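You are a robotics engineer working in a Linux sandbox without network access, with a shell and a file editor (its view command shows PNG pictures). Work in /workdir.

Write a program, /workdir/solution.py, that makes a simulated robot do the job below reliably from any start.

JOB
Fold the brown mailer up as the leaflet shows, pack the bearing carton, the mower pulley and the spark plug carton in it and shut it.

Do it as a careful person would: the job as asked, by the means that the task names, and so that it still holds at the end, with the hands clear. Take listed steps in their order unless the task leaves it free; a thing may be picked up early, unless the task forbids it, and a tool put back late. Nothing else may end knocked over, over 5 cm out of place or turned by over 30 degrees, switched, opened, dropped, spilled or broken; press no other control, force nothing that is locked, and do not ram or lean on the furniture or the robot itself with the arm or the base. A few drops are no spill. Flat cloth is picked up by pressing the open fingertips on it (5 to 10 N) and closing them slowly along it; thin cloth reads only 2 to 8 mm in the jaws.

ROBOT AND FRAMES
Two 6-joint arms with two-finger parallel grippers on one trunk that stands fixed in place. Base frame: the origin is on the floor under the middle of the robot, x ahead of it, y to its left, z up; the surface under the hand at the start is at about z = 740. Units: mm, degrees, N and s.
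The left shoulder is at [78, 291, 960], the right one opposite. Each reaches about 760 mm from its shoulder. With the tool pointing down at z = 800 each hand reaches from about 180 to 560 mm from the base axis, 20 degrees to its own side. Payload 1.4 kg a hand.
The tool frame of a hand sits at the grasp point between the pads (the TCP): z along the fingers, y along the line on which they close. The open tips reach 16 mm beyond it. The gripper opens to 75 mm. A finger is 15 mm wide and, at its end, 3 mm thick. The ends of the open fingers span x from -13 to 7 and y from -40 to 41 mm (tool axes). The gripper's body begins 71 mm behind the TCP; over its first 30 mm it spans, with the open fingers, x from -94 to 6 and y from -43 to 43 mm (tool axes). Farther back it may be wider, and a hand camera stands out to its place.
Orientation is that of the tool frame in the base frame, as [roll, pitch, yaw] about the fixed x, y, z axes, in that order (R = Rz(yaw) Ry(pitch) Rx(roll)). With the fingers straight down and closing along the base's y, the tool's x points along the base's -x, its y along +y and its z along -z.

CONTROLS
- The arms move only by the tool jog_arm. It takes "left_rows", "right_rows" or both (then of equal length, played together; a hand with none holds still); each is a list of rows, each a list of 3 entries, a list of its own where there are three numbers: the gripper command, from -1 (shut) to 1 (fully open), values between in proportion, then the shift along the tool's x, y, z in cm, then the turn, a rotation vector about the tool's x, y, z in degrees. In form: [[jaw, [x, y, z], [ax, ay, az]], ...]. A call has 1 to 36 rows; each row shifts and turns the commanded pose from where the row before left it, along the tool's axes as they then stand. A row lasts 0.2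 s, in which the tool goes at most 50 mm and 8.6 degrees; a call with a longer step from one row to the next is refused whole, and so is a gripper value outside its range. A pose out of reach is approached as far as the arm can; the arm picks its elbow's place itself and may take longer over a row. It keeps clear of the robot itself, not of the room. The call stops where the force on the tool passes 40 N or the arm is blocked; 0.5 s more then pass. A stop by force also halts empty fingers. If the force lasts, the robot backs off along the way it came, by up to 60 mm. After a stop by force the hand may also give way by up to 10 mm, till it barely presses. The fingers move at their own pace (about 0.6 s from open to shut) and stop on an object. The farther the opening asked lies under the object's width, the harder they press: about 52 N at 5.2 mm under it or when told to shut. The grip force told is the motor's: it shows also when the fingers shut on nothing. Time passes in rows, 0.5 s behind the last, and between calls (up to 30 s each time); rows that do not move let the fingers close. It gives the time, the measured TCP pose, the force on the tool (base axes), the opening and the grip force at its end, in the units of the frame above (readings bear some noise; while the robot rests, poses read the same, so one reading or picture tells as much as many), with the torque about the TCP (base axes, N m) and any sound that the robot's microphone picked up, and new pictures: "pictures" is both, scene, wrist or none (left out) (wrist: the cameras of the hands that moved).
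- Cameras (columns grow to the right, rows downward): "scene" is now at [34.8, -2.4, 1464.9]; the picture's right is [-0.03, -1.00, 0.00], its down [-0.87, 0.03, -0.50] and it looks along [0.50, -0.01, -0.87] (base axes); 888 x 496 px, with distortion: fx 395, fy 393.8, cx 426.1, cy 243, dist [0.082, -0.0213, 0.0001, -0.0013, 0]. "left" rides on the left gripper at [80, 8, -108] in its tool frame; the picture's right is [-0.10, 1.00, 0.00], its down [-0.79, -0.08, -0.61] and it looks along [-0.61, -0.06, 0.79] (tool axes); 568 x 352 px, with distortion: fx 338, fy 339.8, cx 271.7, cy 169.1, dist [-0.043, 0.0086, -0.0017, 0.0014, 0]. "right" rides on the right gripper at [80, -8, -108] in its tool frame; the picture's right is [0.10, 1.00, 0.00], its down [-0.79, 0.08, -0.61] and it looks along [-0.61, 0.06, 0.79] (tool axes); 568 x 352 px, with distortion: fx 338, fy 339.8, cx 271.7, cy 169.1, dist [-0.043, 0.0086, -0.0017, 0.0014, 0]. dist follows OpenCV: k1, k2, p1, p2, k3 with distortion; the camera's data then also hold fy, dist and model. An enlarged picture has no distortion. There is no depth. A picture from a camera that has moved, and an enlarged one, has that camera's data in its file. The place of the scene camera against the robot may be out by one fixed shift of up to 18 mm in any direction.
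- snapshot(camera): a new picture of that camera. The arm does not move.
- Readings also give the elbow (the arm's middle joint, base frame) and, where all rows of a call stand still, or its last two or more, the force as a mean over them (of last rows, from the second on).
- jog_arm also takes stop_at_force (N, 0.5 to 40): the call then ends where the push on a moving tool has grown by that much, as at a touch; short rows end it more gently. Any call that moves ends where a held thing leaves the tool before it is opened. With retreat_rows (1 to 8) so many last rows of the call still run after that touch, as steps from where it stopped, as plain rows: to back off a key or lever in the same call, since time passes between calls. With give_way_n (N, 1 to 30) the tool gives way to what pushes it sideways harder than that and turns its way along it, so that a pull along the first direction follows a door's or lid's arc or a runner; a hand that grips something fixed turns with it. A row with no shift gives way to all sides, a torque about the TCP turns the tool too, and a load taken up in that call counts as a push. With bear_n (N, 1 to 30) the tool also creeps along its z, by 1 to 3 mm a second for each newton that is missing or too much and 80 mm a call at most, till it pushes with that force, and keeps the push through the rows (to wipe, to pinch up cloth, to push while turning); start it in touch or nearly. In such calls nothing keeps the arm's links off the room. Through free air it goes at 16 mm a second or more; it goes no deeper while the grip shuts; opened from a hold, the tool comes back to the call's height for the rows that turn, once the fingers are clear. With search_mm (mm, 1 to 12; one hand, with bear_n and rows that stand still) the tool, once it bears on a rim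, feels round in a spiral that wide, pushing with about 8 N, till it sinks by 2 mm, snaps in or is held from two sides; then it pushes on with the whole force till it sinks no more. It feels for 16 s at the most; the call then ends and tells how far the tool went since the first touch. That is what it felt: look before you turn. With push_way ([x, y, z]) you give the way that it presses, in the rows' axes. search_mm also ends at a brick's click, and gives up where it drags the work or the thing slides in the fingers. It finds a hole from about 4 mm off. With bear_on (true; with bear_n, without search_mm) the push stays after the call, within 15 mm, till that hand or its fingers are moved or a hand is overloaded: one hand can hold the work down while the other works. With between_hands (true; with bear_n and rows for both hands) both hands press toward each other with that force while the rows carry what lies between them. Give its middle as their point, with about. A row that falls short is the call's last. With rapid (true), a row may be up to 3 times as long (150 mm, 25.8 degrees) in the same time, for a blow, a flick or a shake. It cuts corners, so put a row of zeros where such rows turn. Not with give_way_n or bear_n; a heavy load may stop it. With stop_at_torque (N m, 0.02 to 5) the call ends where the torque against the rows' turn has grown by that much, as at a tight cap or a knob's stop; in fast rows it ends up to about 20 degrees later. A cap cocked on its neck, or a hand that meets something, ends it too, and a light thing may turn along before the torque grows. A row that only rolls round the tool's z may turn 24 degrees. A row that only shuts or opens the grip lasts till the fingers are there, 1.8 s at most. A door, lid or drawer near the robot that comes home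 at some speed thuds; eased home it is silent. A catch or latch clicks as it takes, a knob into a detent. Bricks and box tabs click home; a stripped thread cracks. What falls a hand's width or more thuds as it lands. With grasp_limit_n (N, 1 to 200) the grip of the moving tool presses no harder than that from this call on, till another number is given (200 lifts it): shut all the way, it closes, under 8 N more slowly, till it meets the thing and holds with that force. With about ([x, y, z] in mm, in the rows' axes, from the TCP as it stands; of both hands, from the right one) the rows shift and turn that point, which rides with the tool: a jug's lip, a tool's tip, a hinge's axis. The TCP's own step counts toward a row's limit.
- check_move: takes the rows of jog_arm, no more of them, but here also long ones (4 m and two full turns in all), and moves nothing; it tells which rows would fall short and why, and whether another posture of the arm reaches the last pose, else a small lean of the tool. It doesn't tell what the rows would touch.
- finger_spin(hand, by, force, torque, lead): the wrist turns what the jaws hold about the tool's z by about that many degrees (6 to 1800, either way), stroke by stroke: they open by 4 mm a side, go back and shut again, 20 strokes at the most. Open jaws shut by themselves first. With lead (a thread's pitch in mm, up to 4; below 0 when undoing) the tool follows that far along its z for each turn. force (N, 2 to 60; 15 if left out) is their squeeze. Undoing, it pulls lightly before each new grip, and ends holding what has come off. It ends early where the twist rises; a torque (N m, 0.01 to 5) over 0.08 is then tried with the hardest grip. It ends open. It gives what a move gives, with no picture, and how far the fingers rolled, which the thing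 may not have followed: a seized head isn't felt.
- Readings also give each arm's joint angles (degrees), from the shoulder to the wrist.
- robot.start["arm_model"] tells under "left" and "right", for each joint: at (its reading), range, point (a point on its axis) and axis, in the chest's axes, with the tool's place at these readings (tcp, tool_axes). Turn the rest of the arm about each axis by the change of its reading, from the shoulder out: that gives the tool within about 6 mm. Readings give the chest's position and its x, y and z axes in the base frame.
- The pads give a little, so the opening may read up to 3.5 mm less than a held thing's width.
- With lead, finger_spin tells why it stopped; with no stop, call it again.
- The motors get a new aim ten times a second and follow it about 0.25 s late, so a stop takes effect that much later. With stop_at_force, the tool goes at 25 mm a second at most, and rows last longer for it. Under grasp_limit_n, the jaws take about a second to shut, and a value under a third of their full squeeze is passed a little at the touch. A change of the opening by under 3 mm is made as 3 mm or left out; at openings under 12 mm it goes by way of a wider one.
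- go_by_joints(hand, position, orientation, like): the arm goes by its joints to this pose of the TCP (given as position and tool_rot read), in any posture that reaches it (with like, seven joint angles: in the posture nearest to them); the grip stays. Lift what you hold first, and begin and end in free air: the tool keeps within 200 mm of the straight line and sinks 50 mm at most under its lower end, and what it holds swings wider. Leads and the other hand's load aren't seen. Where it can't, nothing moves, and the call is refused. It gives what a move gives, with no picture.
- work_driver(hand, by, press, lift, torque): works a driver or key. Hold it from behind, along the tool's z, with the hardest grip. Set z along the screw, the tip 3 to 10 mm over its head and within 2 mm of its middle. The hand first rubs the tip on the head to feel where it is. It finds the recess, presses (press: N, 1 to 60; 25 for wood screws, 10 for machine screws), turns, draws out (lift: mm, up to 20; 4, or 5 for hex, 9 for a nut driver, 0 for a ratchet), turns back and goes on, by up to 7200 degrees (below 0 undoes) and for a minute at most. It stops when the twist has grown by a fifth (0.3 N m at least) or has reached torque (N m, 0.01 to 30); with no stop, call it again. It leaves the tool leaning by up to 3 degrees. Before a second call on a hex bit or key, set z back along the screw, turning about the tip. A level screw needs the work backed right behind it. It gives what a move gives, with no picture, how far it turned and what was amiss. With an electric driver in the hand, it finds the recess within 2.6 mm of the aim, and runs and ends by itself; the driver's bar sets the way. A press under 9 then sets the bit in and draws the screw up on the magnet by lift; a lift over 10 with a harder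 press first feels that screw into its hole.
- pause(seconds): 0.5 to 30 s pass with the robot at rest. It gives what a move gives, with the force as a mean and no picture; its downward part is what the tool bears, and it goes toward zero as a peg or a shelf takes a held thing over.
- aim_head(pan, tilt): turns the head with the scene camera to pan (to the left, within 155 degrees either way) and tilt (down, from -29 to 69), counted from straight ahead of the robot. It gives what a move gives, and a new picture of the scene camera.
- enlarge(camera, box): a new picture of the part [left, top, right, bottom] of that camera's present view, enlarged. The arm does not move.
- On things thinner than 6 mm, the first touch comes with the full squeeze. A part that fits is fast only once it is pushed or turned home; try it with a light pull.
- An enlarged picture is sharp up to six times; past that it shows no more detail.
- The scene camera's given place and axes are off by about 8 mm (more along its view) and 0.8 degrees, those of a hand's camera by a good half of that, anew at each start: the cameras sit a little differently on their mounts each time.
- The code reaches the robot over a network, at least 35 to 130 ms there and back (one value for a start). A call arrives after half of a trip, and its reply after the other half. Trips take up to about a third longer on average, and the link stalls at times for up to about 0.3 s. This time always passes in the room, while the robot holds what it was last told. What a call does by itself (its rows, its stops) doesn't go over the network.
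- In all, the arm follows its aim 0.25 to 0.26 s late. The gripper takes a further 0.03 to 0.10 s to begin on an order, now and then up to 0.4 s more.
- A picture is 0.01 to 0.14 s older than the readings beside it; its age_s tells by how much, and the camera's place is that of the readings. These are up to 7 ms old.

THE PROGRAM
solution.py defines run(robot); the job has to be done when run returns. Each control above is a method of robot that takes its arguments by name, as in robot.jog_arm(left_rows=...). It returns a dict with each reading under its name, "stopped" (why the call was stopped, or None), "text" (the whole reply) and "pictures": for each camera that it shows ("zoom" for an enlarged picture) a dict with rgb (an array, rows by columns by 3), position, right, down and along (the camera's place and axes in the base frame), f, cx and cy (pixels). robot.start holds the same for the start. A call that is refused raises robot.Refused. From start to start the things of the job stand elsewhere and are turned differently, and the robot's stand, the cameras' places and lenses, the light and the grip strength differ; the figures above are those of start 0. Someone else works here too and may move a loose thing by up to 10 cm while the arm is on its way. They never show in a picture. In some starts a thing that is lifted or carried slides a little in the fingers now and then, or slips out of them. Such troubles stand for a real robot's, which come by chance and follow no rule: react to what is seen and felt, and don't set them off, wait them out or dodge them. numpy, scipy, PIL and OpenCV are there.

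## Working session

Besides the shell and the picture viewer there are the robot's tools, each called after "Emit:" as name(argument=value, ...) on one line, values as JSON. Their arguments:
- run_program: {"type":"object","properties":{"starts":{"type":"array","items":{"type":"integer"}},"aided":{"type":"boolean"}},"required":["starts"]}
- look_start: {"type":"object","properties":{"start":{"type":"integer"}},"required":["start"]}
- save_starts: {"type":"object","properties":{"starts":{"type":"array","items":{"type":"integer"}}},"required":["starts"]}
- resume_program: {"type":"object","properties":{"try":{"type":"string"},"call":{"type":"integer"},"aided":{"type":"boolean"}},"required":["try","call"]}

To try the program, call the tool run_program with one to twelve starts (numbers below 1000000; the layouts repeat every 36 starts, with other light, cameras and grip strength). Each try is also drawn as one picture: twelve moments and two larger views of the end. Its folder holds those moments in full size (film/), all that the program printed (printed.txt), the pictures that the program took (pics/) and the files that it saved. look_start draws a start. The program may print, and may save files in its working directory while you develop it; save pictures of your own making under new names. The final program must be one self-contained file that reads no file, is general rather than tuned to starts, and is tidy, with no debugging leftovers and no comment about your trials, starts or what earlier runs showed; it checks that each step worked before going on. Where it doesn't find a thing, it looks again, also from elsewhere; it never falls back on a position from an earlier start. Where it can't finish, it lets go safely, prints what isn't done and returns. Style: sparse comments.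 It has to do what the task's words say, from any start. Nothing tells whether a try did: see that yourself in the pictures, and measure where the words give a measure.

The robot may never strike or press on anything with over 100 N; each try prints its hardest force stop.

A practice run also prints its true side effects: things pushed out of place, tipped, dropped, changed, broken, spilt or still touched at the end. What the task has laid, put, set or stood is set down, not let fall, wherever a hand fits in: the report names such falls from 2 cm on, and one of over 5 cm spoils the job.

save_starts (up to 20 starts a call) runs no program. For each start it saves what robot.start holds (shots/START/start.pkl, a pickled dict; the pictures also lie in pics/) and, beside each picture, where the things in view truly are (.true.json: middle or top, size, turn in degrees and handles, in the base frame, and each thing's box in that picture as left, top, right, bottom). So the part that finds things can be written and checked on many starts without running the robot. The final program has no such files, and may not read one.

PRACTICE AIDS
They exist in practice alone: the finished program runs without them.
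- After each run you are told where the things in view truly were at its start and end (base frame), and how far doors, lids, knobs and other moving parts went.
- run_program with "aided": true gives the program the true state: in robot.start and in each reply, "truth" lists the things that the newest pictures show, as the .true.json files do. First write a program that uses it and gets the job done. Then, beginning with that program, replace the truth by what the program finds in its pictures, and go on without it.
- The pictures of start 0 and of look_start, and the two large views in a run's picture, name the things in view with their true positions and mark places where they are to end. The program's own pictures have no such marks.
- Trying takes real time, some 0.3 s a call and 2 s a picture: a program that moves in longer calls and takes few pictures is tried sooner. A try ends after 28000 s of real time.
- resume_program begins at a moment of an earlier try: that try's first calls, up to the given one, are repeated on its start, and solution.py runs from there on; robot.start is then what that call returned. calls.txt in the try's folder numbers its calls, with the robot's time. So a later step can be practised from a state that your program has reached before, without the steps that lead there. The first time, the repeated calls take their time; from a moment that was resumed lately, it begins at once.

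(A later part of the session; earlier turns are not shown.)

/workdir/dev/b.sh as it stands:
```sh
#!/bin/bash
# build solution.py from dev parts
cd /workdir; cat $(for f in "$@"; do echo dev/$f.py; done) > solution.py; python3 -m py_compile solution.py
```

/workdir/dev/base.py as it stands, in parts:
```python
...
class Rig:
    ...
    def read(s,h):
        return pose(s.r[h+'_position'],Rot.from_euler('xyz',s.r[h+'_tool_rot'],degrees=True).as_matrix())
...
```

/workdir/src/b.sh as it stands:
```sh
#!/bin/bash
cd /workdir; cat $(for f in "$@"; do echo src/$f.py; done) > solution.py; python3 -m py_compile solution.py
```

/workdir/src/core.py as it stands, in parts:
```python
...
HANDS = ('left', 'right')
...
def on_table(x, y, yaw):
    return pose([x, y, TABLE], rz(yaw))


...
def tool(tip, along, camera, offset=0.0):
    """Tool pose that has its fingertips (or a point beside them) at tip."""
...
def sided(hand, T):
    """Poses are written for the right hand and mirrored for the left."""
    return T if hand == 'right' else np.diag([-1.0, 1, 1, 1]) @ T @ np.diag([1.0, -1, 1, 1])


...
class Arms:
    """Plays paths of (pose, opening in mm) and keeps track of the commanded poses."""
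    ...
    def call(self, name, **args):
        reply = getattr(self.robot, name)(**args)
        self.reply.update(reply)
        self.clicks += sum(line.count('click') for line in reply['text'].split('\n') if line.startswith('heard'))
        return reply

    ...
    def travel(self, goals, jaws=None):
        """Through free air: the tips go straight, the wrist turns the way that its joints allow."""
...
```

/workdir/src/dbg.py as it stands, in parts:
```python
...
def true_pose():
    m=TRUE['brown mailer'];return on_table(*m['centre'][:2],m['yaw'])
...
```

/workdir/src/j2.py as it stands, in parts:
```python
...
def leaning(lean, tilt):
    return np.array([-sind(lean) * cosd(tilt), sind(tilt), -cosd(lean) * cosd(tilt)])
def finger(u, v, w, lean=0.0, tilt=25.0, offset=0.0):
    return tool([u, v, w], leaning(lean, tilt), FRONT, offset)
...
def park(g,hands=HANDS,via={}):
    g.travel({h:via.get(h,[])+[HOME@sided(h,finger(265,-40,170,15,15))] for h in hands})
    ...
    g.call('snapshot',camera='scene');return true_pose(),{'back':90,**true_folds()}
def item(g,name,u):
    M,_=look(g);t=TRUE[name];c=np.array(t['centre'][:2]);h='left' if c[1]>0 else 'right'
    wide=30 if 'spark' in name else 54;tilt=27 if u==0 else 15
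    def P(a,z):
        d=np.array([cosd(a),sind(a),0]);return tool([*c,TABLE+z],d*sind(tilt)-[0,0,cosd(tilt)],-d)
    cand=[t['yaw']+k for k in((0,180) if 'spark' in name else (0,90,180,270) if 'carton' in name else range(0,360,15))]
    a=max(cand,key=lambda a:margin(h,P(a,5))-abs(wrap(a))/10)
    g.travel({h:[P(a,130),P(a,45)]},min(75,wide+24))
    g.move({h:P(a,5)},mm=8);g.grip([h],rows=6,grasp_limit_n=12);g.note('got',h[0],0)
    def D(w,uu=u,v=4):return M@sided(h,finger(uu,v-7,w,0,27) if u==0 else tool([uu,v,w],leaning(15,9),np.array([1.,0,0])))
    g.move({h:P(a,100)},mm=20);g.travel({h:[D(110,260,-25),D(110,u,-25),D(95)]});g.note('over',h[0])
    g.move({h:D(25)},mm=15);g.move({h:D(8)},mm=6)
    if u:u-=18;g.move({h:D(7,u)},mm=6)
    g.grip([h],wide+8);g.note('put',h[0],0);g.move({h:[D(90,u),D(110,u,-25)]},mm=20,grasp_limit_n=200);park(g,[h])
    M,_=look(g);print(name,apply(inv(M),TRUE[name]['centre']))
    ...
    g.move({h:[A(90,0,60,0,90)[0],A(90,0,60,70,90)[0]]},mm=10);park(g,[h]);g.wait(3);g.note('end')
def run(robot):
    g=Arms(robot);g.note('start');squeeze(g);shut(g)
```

View /workdir/pics/m.png

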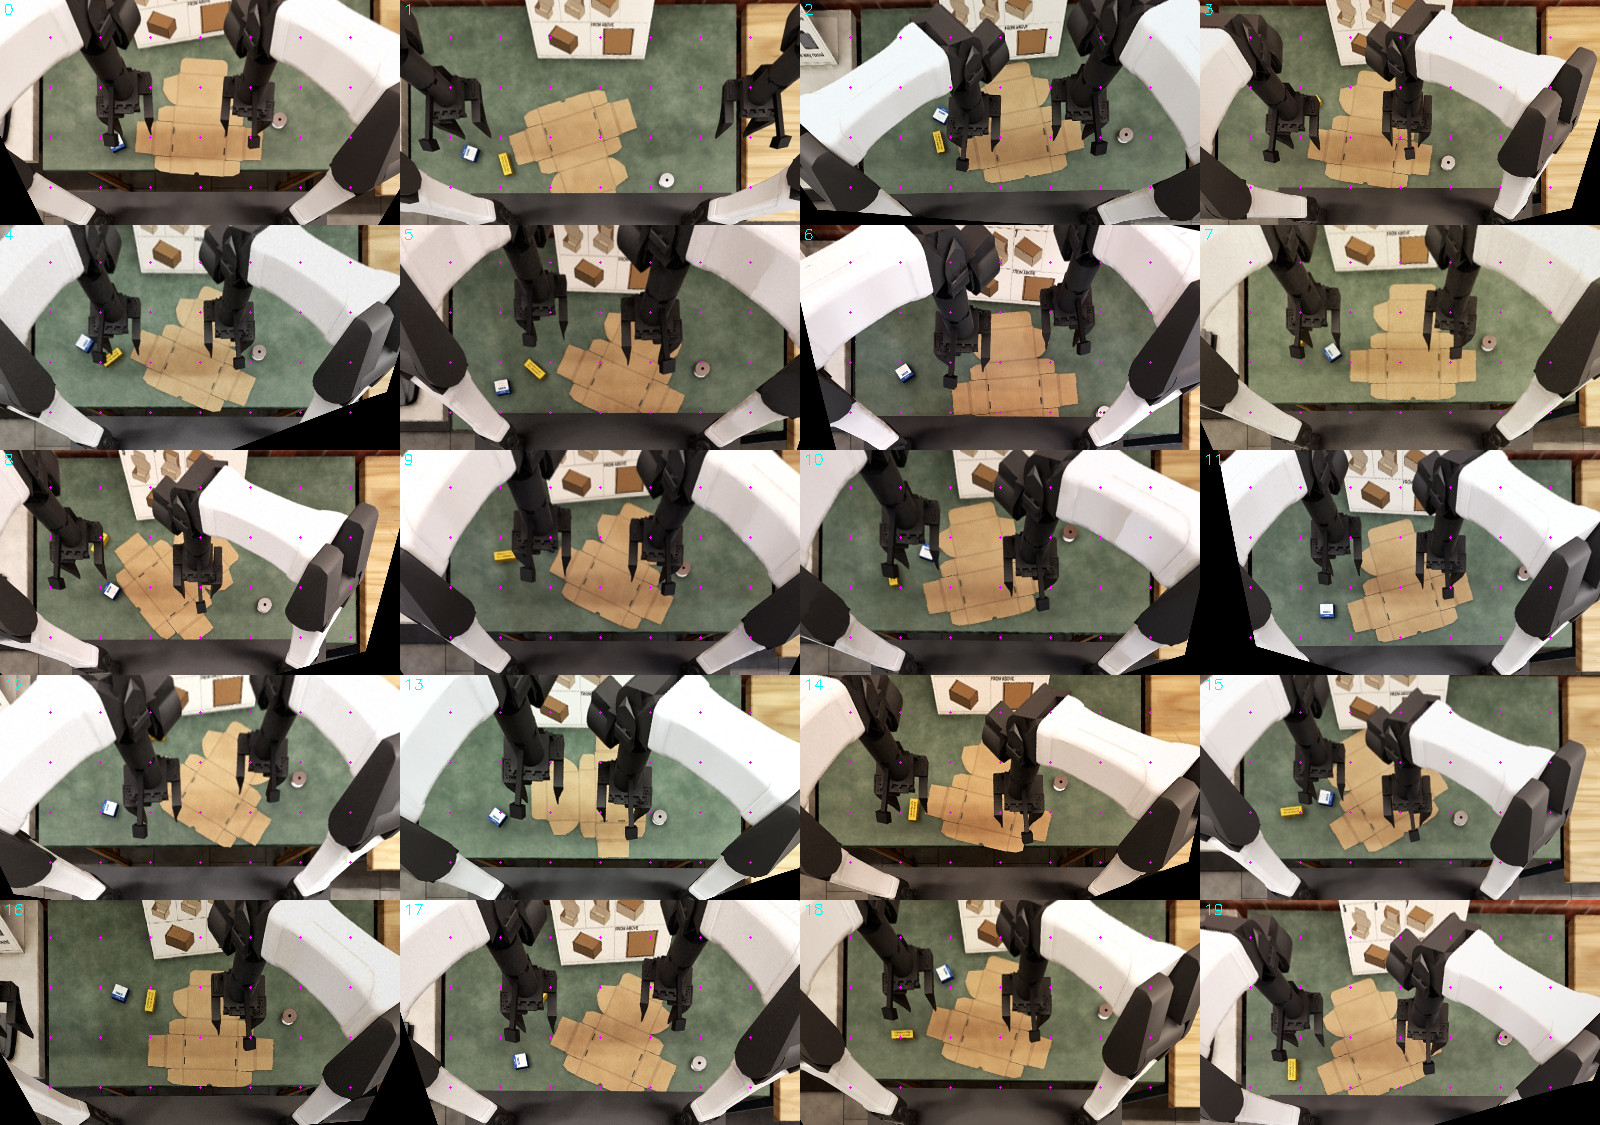

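```bash
cd /workdir && python3 - <<'E'
s=open('/workdir/src/j2.py').read()
s=s[:s.index("def item(")]+'''
def run(robot):
    g=Arms(robot);park(g)
    shots=[]
    def keep(r,n):shots.append((n,{k:v for k,v in r['pictures'][n].items()},{k:v for k,v in g.reply.items() if k not in('pictures','text','arm_model')}))
    g.call('aim_head',pan=0,tilt=62);keep(g.reply,'scene');keep(g.call('enlarge',camera='scene',box=[280,130,600,370]),'zoom')
    M=on_table(*true_pose()[:2,3],-90)
    O=np.array([1.,0,0])
    P=[finger(150,-60,120,10,0),finger(150,40,60,12,0),finger(185,-104,40,40,0),finger(112,-20,90,0,27),finger(275,0,50,58,25),finger(150,-60,70,30,25),
       tool([100,0,110],leaning(15,9),O),tool([200,0,60],leaning(20,25),O),finger(150,0,150,50,0),finger(230,-40,150,25,-10),finger(150,-60,120,10,0)]
    for i,T in enumerate(P):
        g.travel({h:M@sided(h,T) for h in HANDS},(0,75,40)[i%3])
        for h in HANDS:keep(g.call('snapshot',camera=h),h)
    park(g);g.call('aim_head',pan=15,tilt=55);keep(g.reply,'scene')
    for n,p,r in shots:p['rgb']=cv2.imencode('.png',p['rgb'])[1]
    pickle.dump((shots,robot.start['arm_model'],TRUE),open('cal.pkl','wb'))
'''
open('/workdir/src/j7.py','w').write(s)
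E
src/b.sh core card dbg j7
```

```text
(no output)
```

Emit:
run_program(starts=[0,2,5,7], aided=true)

```text
start 0: the program ran to its end; ended at 39 s after 46 calls; force stops 0; side effects: none; picture: runs/055_start0/film.png
truly, at the start (base frame, mm): brown mailer middle [388.0, -12.0, 741.0], turned -94.0 degrees; bearing carton middle [376.0, 309.0, 748.0], turned 115.0 degrees; brown mailer inside top [392.0, -12.0, 743.0], turned -94.0 degrees; mower pulley middle [463.0, -324.0, 748.0], turned 122.0 degrees; spark plug carton middle [600.0, 239.0, 749.0], turned 174.0 degrees; brown mailer right front ear middle [280.0, -140.0, 741.0], turned to -0.0 degrees (shut 90.0, open 0.0); brown mailer right outer wall middle [378.0, -154.0, 741.0], turned to 0.0 degrees (shut 90.0, open 0.0); brown mailer right wall top middle [375.0, -190.0, 741.0], turned to 0.0 degrees (shut 90.0, open 0.0); brown mailer left front ear middle [298.0, 129.0, 741.0], turned to -0.0 degrees (shut 90.0, open 0.0); brown mailer right inner wall middle [373.0, -227.0, 741.0], turned to 0.0 degrees (shut 90.0, open 0.0); brown mailer front wall middle [288.0, -5.0, 741.0], turned to 0.0 degrees (shut 90.0, open 0.0); brown mailer left outer wall middle [397.0, 130.0, 741.0], turned to 0.0 degrees (shut 90.0, open 0.0); brown mailer left wall top middle [400.0, 166.0, 741.0], turned to 0.0 degrees (shut 90.0, open 0.0); brown mailer left inner wall middle [403.0, 203.0, 741.0], turned to 0.0 degrees (shut 90.0, open 0.0); brown mailer right back ear middle [477.0, -154.0, 741.0], turned to 0.0 degrees (shut 90.0, open 0.0); brown mailer back wall middle [487.0, -19.0, 741.0], turned to -0.0 degrees (shut 90.0, open 0.0)
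truly, at the end (base frame, mm): brown mailer middle [388.0, -12.0, 741.0], turned -94.0 degrees; bearing carton middle [376.0, 309.0, 748.0], turned 114.0 degrees; brown mailer inside top [392.0, -12.0, 743.0], turned -94.0 degrees; mower pulley middle [463.0, -324.0, 748.0], turned 122.0 degrees; spark plug carton middle [600.0, 239.0, 749.0], turned 174.0 degrees; brown mailer right inner wall middle [373.0, -227.0, 741.0], turned to 0.0 degrees (shut 90.0, open 0.0); brown mailer right wall top middle [375.0, -190.0, 741.0], turned to 0.0 degrees (shut 90.0, open 0.0); brown mailer left inner wall middle [403.0, 203.0, 741.0], turned to 0.0 degrees (shut 90.0, open 0.0); brown mailer left wall top middle [400.0, 166.0, 741.0], turned to 0.0 degrees (shut 90.0, open 0.0); brown mailer right outer wall middle [378.0, -154.0, 741.0], turned to 0.0 degrees (shut 90.0, open 0.0); brown mailer left front ear middle [298.0, 129.0, 741.0], turned to -0.0 degrees (shut 90.0, open 0.0); brown mailer right front ear middle [280.0, -140.0, 741.0], turned to -0.0 degrees (shut 90.0, open 0.0); brown mailer left outer wall middle [397.0, 130.0, 741.0], turned to 0.0 degrees (shut 90.0, open 0.0); brown mailer right back ear middle [477.0, -154.0, 741.0], turned to 0.0 degrees (shut 90.0, open 0.0); brown mailer left back ear middle [495.0, 116.0, 741.0], turned to 0.0 degrees (shut 90.0, open 0.0); brown mailer front wall middle [288.0, -5.0, 741.0], turned to 0.0 degrees (shut 90.0, open 0.0)
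truly, parts that move: brown mailer right front ear turns from 90 (shut) to 0 (open) degrees: -0 at the start, -0 to -0 on the way, -0 at the end; brown mailer right outer wall turns from 90 (shut) to 0 (open) degrees: 0 at the start, 0 to 0 on the way, 0 at the end; brown mailer right wall top turns from 90 (shut) to 0 (open) degrees: 0 at the start, 0 to 0 on the way, 0 at the end; brown mailer left front ear turns from 90 (shut) to 0 (open) degrees: -0 at the start, -0 to -0 on the way, -0 at the end; brown mailer right inner wall turns from 90 (shut) to 0 (open) degrees: 0 at the start, 0 to 0 on the way, 0 at the end; brown mailer front wall turns from 90 (shut) to 0 (open) degrees: 0 at the start, 0 to 0 on the way, 0 at the end; brown mailer left outer wall turns from 90 (shut) to 0 (open) degrees: 0 at the start, 0 to 0 on the way, 0 at the end; brown mailer left wall top turns from 90 (shut) to 0 (open) degrees: 0 at the start, 0 to 0 on the way, 0 at the end

start 2: the program ran to its end; ended at 43 s after 44 calls; force stops 0; side effects: none; picture: runs/055_start2/film.png
truly, at the start (base frame, mm): brown mailer middle [371.0, -79.0, 741.0], turned -80.0 degrees; bearing carton middle [492.0, 233.0, 748.0], turned -120.0 degrees; brown mailer inside top [375.0, -79.0, 743.0], turned -80.0 degrees; mower pulley middle [397.0, -492.0, 748.0], turned -57.0 degrees; spark plug carton middle [383.0, 245.0, 749.0], turned 13.0 degrees; brown mailer left front ear middle [251.0, 37.0, 741.0], turned to -0.0 degrees (shut 90.0, open 0.0); brown mailer left outer wall middle [347.0, 61.0, 741.0], turned to 0.0 degrees (shut 90.0, open 0.0); brown mailer left wall top middle [341.0, 97.0, 741.0], turned to 0.0 degrees (shut 90.0, open 0.0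); brown mailer left inner wall middle [335.0, 133.0, 741.0], turned to 0.0 degrees (shut 90.0, open 0.0); brown mailer right front ear middle [297.0, -229.0, 741.0], turned to -0.0 degrees (shut 90.0, open 0.0); brown mailer front wall middle [273.0, -96.0, 741.0], turned to 0.0 degrees (shut 90.0, open 0.0); brown mailer right outer wall middle [396.0, -219.0, 741.0], turned to 0.0 degrees (shut 90.0, open 0.0); brown mailer right wall top middle [402.0, -256.0, 741.0], turned to 0.0 degrees (shut 90.0, open 0.0); brown mailer left back ear middle [446.0, 70.0, 741.0], turned to 0.0 degrees (shut 90.0, open 0.0); brown mailer right inner wall middle [408.0, -291.0, 741.0], turned to 0.0 degrees (shut 90.0, open 0.0); brown mailer right back ear middle [492.0, -195.0, 741.0], turned to 0.0 degrees (shut 90.0, open 0.0)
truly, at the end (base frame, mm): brown mailer middle [371.0, -79.0, 741.0], turned -80.0 degrees; bearing carton middle [492.0, 233.0, 748.0], turned -120.0 degrees; brown mailer inside top [375.0, -79.0, 743.0], turned -80.0 degrees; mower pulley middle [397.0, -492.0, 748.0], turned -57.0 degrees; spark plug carton middle [383.0, 245.0, 749.0], turned 13.0 degrees; brown mailer right front ear middle [297.0, -229.0, 741.0], turned to -0.0 degrees (shut 90.0, open 0.0); brown mailer right wall top middle [402.0, -256.0, 741.0], turned to 0.0 degrees (shut 90.0, open 0.0); brown mailer right inner wall middle [408.0, -291.0, 741.0], turned to 0.0 degrees (shut 90.0, open 0.0); brown mailer right outer wall middle [396.0, -219.0, 741.0], turned to 0.0 degrees (shut 90.0, open 0.0); brown mailer left inner wall middle [335.0, 133.0, 741.0], turned to 0.0 degrees (shut 90.0, open 0.0); brown mailer right back ear middle [492.0, -195.0, 741.0], turned to 0.0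 degrees (shut 90.0, open 0.0); brown mailer left wall top middle [341.0, 97.0, 741.0], turned to 0.0 degrees (shut 90.0, open 0.0); brown mailer front wall middle [273.0, -96.0, 741.0], turned to 0.0 degrees (shut 90.0, open 0.0); brown mailer left outer wall middle [347.0, 61.0, 741.0], turned to 0.0 degrees (shut 90.0, open 0.0); brown mailer left back ear middle [446.0, 70.0, 741.0], turned to 0.0 degrees (shut 90.0, open 0.0); brown mailer back wall middle [470.0, -62.0, 741.0], turned to -0.0 degrees (shut 90.0, open 0.0)
truly, parts that move: brown mailer left front ear turns from 90 (shut) to 0 (open) degrees: -0 at the start, -0 to -0 on the way, -0 at the end; brown mailer left outer wall turns from 90 (shut) to 0 (open) degrees: 0 at the start, 0 to 0 on the way, 0 at the end; brown mailer left wall top turns from 90 (shut) to 0 (open) degrees: 0 at the start, 0 to 0 on the way, 0 at the end; brown mailer left inner wall turns from 90 (shut) to 0 (open) degrees: 0 at the start, 0 to 0 on the way, 0 at the end; brown mailer right front ear turns from 90 (shut) to 0 (open) degrees: -0 at the start, -0 to -0 on the way, -0 at the end; brown mailer front wall turns from 90 (shut) to 0 (open) degrees: 0 at the start, 0 to 0 on the way, 0 at the end; brown mailer right outer wall turns from 90 (shut) to 0 (open) degrees: 0 at the start, 0 to 0 on the way, 0 at the end; brown mailer right wall top turns from 90 (shut) to 0 (open) degrees: 0 at the start, 0 to 0 on the way, 0 at the end

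start 5: the program ran to its end; ended at 47 s after 56 calls; force stops 0; side effects: none; picture: runs/055_start5/film.png
truly, at the start (base frame, mm): brown mailer middle [304.0, -58.0, 741.0], turned -114.0 degrees; bearing carton middle [290.0, 401.0, 748.0], turned 100.0 degrees; brown mailer inside top [308.0, -60.0, 743.0], turned -114.0 degrees; mower pulley middle [356.0, -369.0, 748.0], turned -23.0 degrees; spark plug carton middle [357.0, 273.0, 749.0], turned -131.0 degrees; brown mailer left inner wall middle [392.0, 138.0, 741.0], turned to 0.0 degrees (shut 90.0, open 0.0); brown mailer left wall top middle [377.0, 105.0, 741.0], turned to 0.0 degrees (shut 90.0, open 0.0); brown mailer left outer wall middle [362.0, 71.0, 741.0], turned to 0.0 degrees (shut 90.0, open 0.0); brown mailer left front ear middle [269.0, 105.0, 741.0], turned to -0.0 degrees (shut 90.0, open 0.0); brown mailer left back ear middle [449.0, 25.0, 741.0], turned to 0.0 degrees (shut 90.0, open 0.0); brown mailer front wall middle [213.0, -18.0, 741.0], turned to 0.0 degrees (shut 90.0, open 0.0); brown mailer right outer wall middle [246.0, -188.0, 741.0], turned to 0.0 degrees (shut 90.0, open 0.0); brown mailer right wall top middle [231.0, -222.0, 741.0], turned to 0.0 degrees (shut 90.0, open 0.0); brown mailer back wall middle [396.0, -99.0, 741.0], turned to -0.0 degrees (shut 90.0, open 0.0); brown mailer right back ear middle [339.0, -222.0, 741.0], turned to 0.0 degrees (shut 90.0, open 0.0); brown mailer right inner wall middle [217.0, -255.0, 741.0], turned to 0.0 degrees (shut 90.0, open 0.0)
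truly, at the end (base frame, mm): brown mailer middle [304.0, -58.0, 741.0], turned -114.0 degrees; bearing carton middle [290.0, 401.0, 748.0], turned 100.0 degrees; brown mailer inside top [308.0, -60.0, 743.0], turned -114.0 degrees; mower pulley middle [356.0, -369.0, 748.0], turned -23.0 degrees; spark plug carton middle [357.0, 273.0, 749.0], turned -131.0 degrees; brown mailer right back ear middle [339.0, -222.0, 741.0], turned to 0.0 degrees (shut 90.0, open 0.0); brown mailer right lid wing middle [437.0, -251.0, 741.0], turned to 0.0 degrees (shut 90.0, open 0.0); brown mailer right wall top middle [231.0, -222.0, 741.0], turned to 0.0 degrees (shut 90.0, open 0.0); brown mailer right outer wall middle [246.0, -188.0, 741.0], turned to 0.0 degrees (shut 90.0, open 0.0); brown mailer right inner wall middle [217.0, -255.0, 741.0], turned to 0.0 degrees (shut 90.0, open 0.0); brown mailer left inner wall middle [392.0, 138.0, 741.0], turned to 0.0 degrees (shut 90.0, open 0.0); brown mailer left wall top middle [377.0, 105.0, 741.0], turned to 0.0 degrees (shut 90.0, open 0.0); brown mailer back wall middle [396.0, -99.0, 741.0], turned to -0.0 degrees (shut 90.0, open 0.0); brown mailer left front ear middle [269.0, 105.0, 741.0], turned to -0.0 degrees (shut 90.0, open 0.0); brown mailer lid middle [485.0, -139.0, 741.0], turned to -0.0 degrees (shut 90.0, open 0.0); brown mailer left outer wall middle [362.0, 71.0, 741.0], turned to 0.0 degrees (shut 90.0, open 0.0)
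truly, parts that move: brown mailer left inner wall turns from 90 (shut) to 0 (open) degrees: 0 at the start, 0 to 0 on the way, 0 at the end; brown mailer left wall top turns from 90 (shut) to 0 (open) degrees: 0 at the start, 0 to 0 on the way, 0 at the end; brown mailer left outer wall turns from 90 (shut) to 0 (open) degrees: 0 at the start, 0 to 0 on the way, 0 at the end; brown mailer left front ear turns from 90 (shut) to 0 (open) degrees: -0 at the start, -0 to -0 on the way, -0 at the end; brown mailer left back ear turns from 90 (shut) to 0 (open) degrees: 0 at the start, 0 to 0 on the way, 0 at the end; brown mailer front wall turns from 90 (shut) to 0 (open) degrees: 0 at the start, 0 to 0 on the way, 0 at the end; brown mailer right outer wall turns from 90 (shut) to 0 (open) degrees: 0 at the start, 0 to 0 on the way, 0 at the end; brown mailer right wall top turns from 90 (shut) to 0 (open) degrees: 0 at the start, 0 to 0 on the way, 0 at the end
 >> left hand OOR: row 1 (row 1: the arm would meet the robot's body; short by 3.0 mm and 1.0 degrees)
 >> left hand OOR: row 12 (row 12: the arm would meet the robot's body; short by 7.0 mm and 3.0 degrees)
 >> left hand OOR: row 1 (row 1: the arm would meet the robot's body; short by 17.0 mm and 5.0 degrees)
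 >> left hand OOR: row 1 (row 1: the arm would meet the robot's body; short by 36.0 mm and 8.0 degrees) | right hand OOR: row 1 (row 1: the arm would meet
 >> left hand OOR: row 1 (row 1: the arm would meet the robot's body; short by 36.0 mm and 7.0 degrees) | right hand OOR: row 1 (row 1: the arm would meet
 >> left hand OOR: row 1 (row 1: the arm would meet the robot's body; short by 40.0 mm and 7.0 degrees) | right hand OOR: row 1 (row 1: the arm would meet
 >> left hand OOR: row 1 (row 1: the arm would meet the robot's body; short by 3.0 mm and 1.0 degrees)
 >> left hand OOR: row 1 (row 1: the arm would meet the robot's body; short by 3.0 mm and 1.0 degrees)

start 7: the program ran to its end; ended at 42 s after 47 calls; force stops 0; side effects: none; picture: runs/055_start7/film.png
truly, at the start (base frame, mm): brown mailer middle [367.0, -46.0, 741.0], turned -90.0 degrees; bearing carton middle [418.0, 270.0, 748.0], turned 34.0 degrees; brown mailer inside top [371.0, -46.0, 743.0], turned -90.0 degrees; mower pulley middle [452.0, -342.0, 748.0], turned -23.0 degrees; spark plug carton middle [492.0, 403.0, 749.0], turned -170.0 degrees; brown mailer left inner wall middle [368.0, 169.0, 741.0], turned to 0.0 degrees (shut 90.0, open 0.0); brown mailer right front ear middle [268.0, -180.0, 741.0], turned to -0.0 degrees (shut 90.0, open 0.0); brown mailer right outer wall middle [367.0, -188.0, 741.0], turned to 0.0 degrees (shut 90.0, open 0.0); brown mailer front wall middle [268.0, -45.0, 741.0], turned to 0.0 degrees (shut 90.0, open 0.0); brown mailer left wall top middle [368.0, 133.0, 741.0], turned to 0.0 degrees (shut 90.0, open 0.0); brown mailer right wall top middle [366.0, -225.0, 741.0], turned to 0.0 degrees (shut 90.0, open 0.0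); brown mailer left outer wall middle [368.0, 96.0, 741.0], turned to 0.0 degrees (shut 90.0, open 0.0); brown mailer left front ear middle [269.0, 90.0, 741.0], turned to -0.0 degrees (shut 90.0, open 0.0); brown mailer right inner wall middle [366.0, -261.0, 741.0], turned to 0.0 degrees (shut 90.0, open 0.0); brown mailer right back ear middle [465.0, -181.0, 741.0], turned to 0.0 degrees (shut 90.0, open 0.0); brown mailer back wall middle [467.0, -46.0, 741.0], turned to -0.0 degrees (shut 90.0, open 0.0)
truly, at the end (base frame, mm): brown mailer middle [367.0, -46.0, 741.0], turned -90.0 degrees; bearing carton middle [418.0, 270.0, 748.0], turned 34.0 degrees; brown mailer inside top [371.0, -46.0, 743.0], turned -90.0 degrees; mower pulley middle [452.0, -342.0, 748.0], turned -23.0 degrees; spark plug carton middle [492.0, 403.0, 749.0], turned -170.0 degrees; brown mailer right inner wall middle [366.0, -261.0, 741.0], turned to 0.0 degrees (shut 90.0, open 0.0); brown mailer right wall top middle [366.0, -225.0, 741.0], turned to 0.0 degrees (shut 90.0, open 0.0); brown mailer right outer wall middle [367.0, -188.0, 741.0], turned to 0.0 degrees (shut 90.0, open 0.0); brown mailer left inner wall middle [368.0, 169.0, 741.0], turned to 0.0 degrees (shut 90.0, open 0.0); brown mailer right front ear middle [268.0, -180.0, 741.0], turned to -0.0 degrees (shut 90.0, open 0.0); brown mailer left wall top middle [368.0, 133.0, 741.0], turned to 0.0 degrees (shut 90.0, open 0.0); brown mailer right back ear middle [465.0, -181.0, 741.0], turned to 0.0 degrees (shut 90.0, open 0.0); brown mailer left outer wall middle [368.0, 96.0, 741.0], turned to 0.0 degrees (shut 90.0, open 0.0); brown mailer left front ear middle [269.0, 90.0, 741.0], turned to -0.0 degrees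 (shut 90.0, open 0.0); brown mailer left back ear middle [467.0, 89.0, 741.0], turned to 0.0 degrees (shut 90.0, open 0.0); brown mailer front wall middle [268.0, -45.0, 741.0], turned to 0.0 degrees (shut 90.0, open 0.0)
truly, parts that move: brown mailer left inner wall turns from 90 (shut) to 0 (open) degrees: 0 at the start, 0 to 0 on the way, 0 at the end; brown mailer right front ear turns from 90 (shut) to 0 (open) degrees: -0 at the start, -0 to -0 on the way, -0 at the end; brown mailer right outer wall turns from 90 (shut) to 0 (open) degrees: 0 at the start, 0 to 0 on the way, 0 at the end; brown mailer front wall turns from 90 (shut) to 0 (open) degrees: 0 at the start, 0 to 0 on the way, 0 at the end; brown mailer left wall top turns from 90 (shut) to 0 (open) degrees: 0 at the start, 0 to 0 on the way, 0 at the end; brown mailer right wall top turns from 90 (shut) to 0 (open) degrees: 0 at the start, 0 to 0 on the way, 0 at the end; brown mailer left outer wall turns from 90 (shut) to 0 (open) degrees: 0 at the start, 0 to 0 on the way, 0 at the end; brown mailer left front ear turns from 90 (shut) to 0 (open) degrees: -0 at the start, -0 to -0 on the way, -0 at the end
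```

```bash
cd /workdir; ls -d runs/05[5-9]*; ls -la runs/055*/*.pkl; stat -c '%y %n' runs/05[5-9]*/calls.txt
```

```text
runs/055_start0
runs/055_start2
runs/055_start5
runs/055_start7
-rw-r--r-- 1 agent agent 8588231 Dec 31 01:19 runs/055_start0/cal.pkl
-rw-r--r-- 1 agent agent  175462 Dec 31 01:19 runs/055_start0/log.pkl
-rw-r--r-- 1 agent agent 8714018 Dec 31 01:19 runs/055_start2/cal.pkl
-rw-r--r-- 1 agent agent  166603 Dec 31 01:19 runs/055_start2/log.pkl
-rw-r--r-- 1 agent agent 7719341 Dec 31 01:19 runs/055_start5/cal.pkl
-rw-r--r-- 1 agent agent  218119 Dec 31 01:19 runs/055_start5/log.pkl
-rw-r--r-- 1 agent agent 8743819 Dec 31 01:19 runs/055_start7/cal.pkl
-rw-r--r-- 1 agent agent  179618 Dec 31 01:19 runs/055_start7/log.pkl
1970-01-01 00:00:00.000000000 +0000 runs/055_start0/calls.txt
1970-01-01 00:00:00.000000000 +0000 runs/055_start2/calls.txt
1970-01-01 00:00:00.000000000 +0000 runs/055_start5/calls.txt
1970-01-01 00:00:00.000000000 +0000 runs/055_start7/calls.txt
```

```bash
cd /workdir && ls && ls src dev
```

```text
__pycache__
dev
pics
runs
shots
solution.py
src
start0
dev:
b.sh
base.py
clear.py
e1.py
e10.py
e11.py
e12.py
e13.py
e14.py
e15.py
e2.py
e3.py
e4.py
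e5.py
e6.py
e7.py
e8.py
e9.py
kin.py
lg.py
lidp.py
model.py
mont.py
ops.py
ov.py
pr.sh
r.py
res.py
res2.py
t1.py
t2.py
t3.py
t4.py
t5.py
t6.py
t7.py
t8.py
t_cm.py
t_cm2.py
t_rect.py
top.py
x.py

src:
b.sh
card.py
core.py
dbg.py
j1.py
j2.py
j3.py
j4.py
j5.py
j6.py
j7.py
r.py
```

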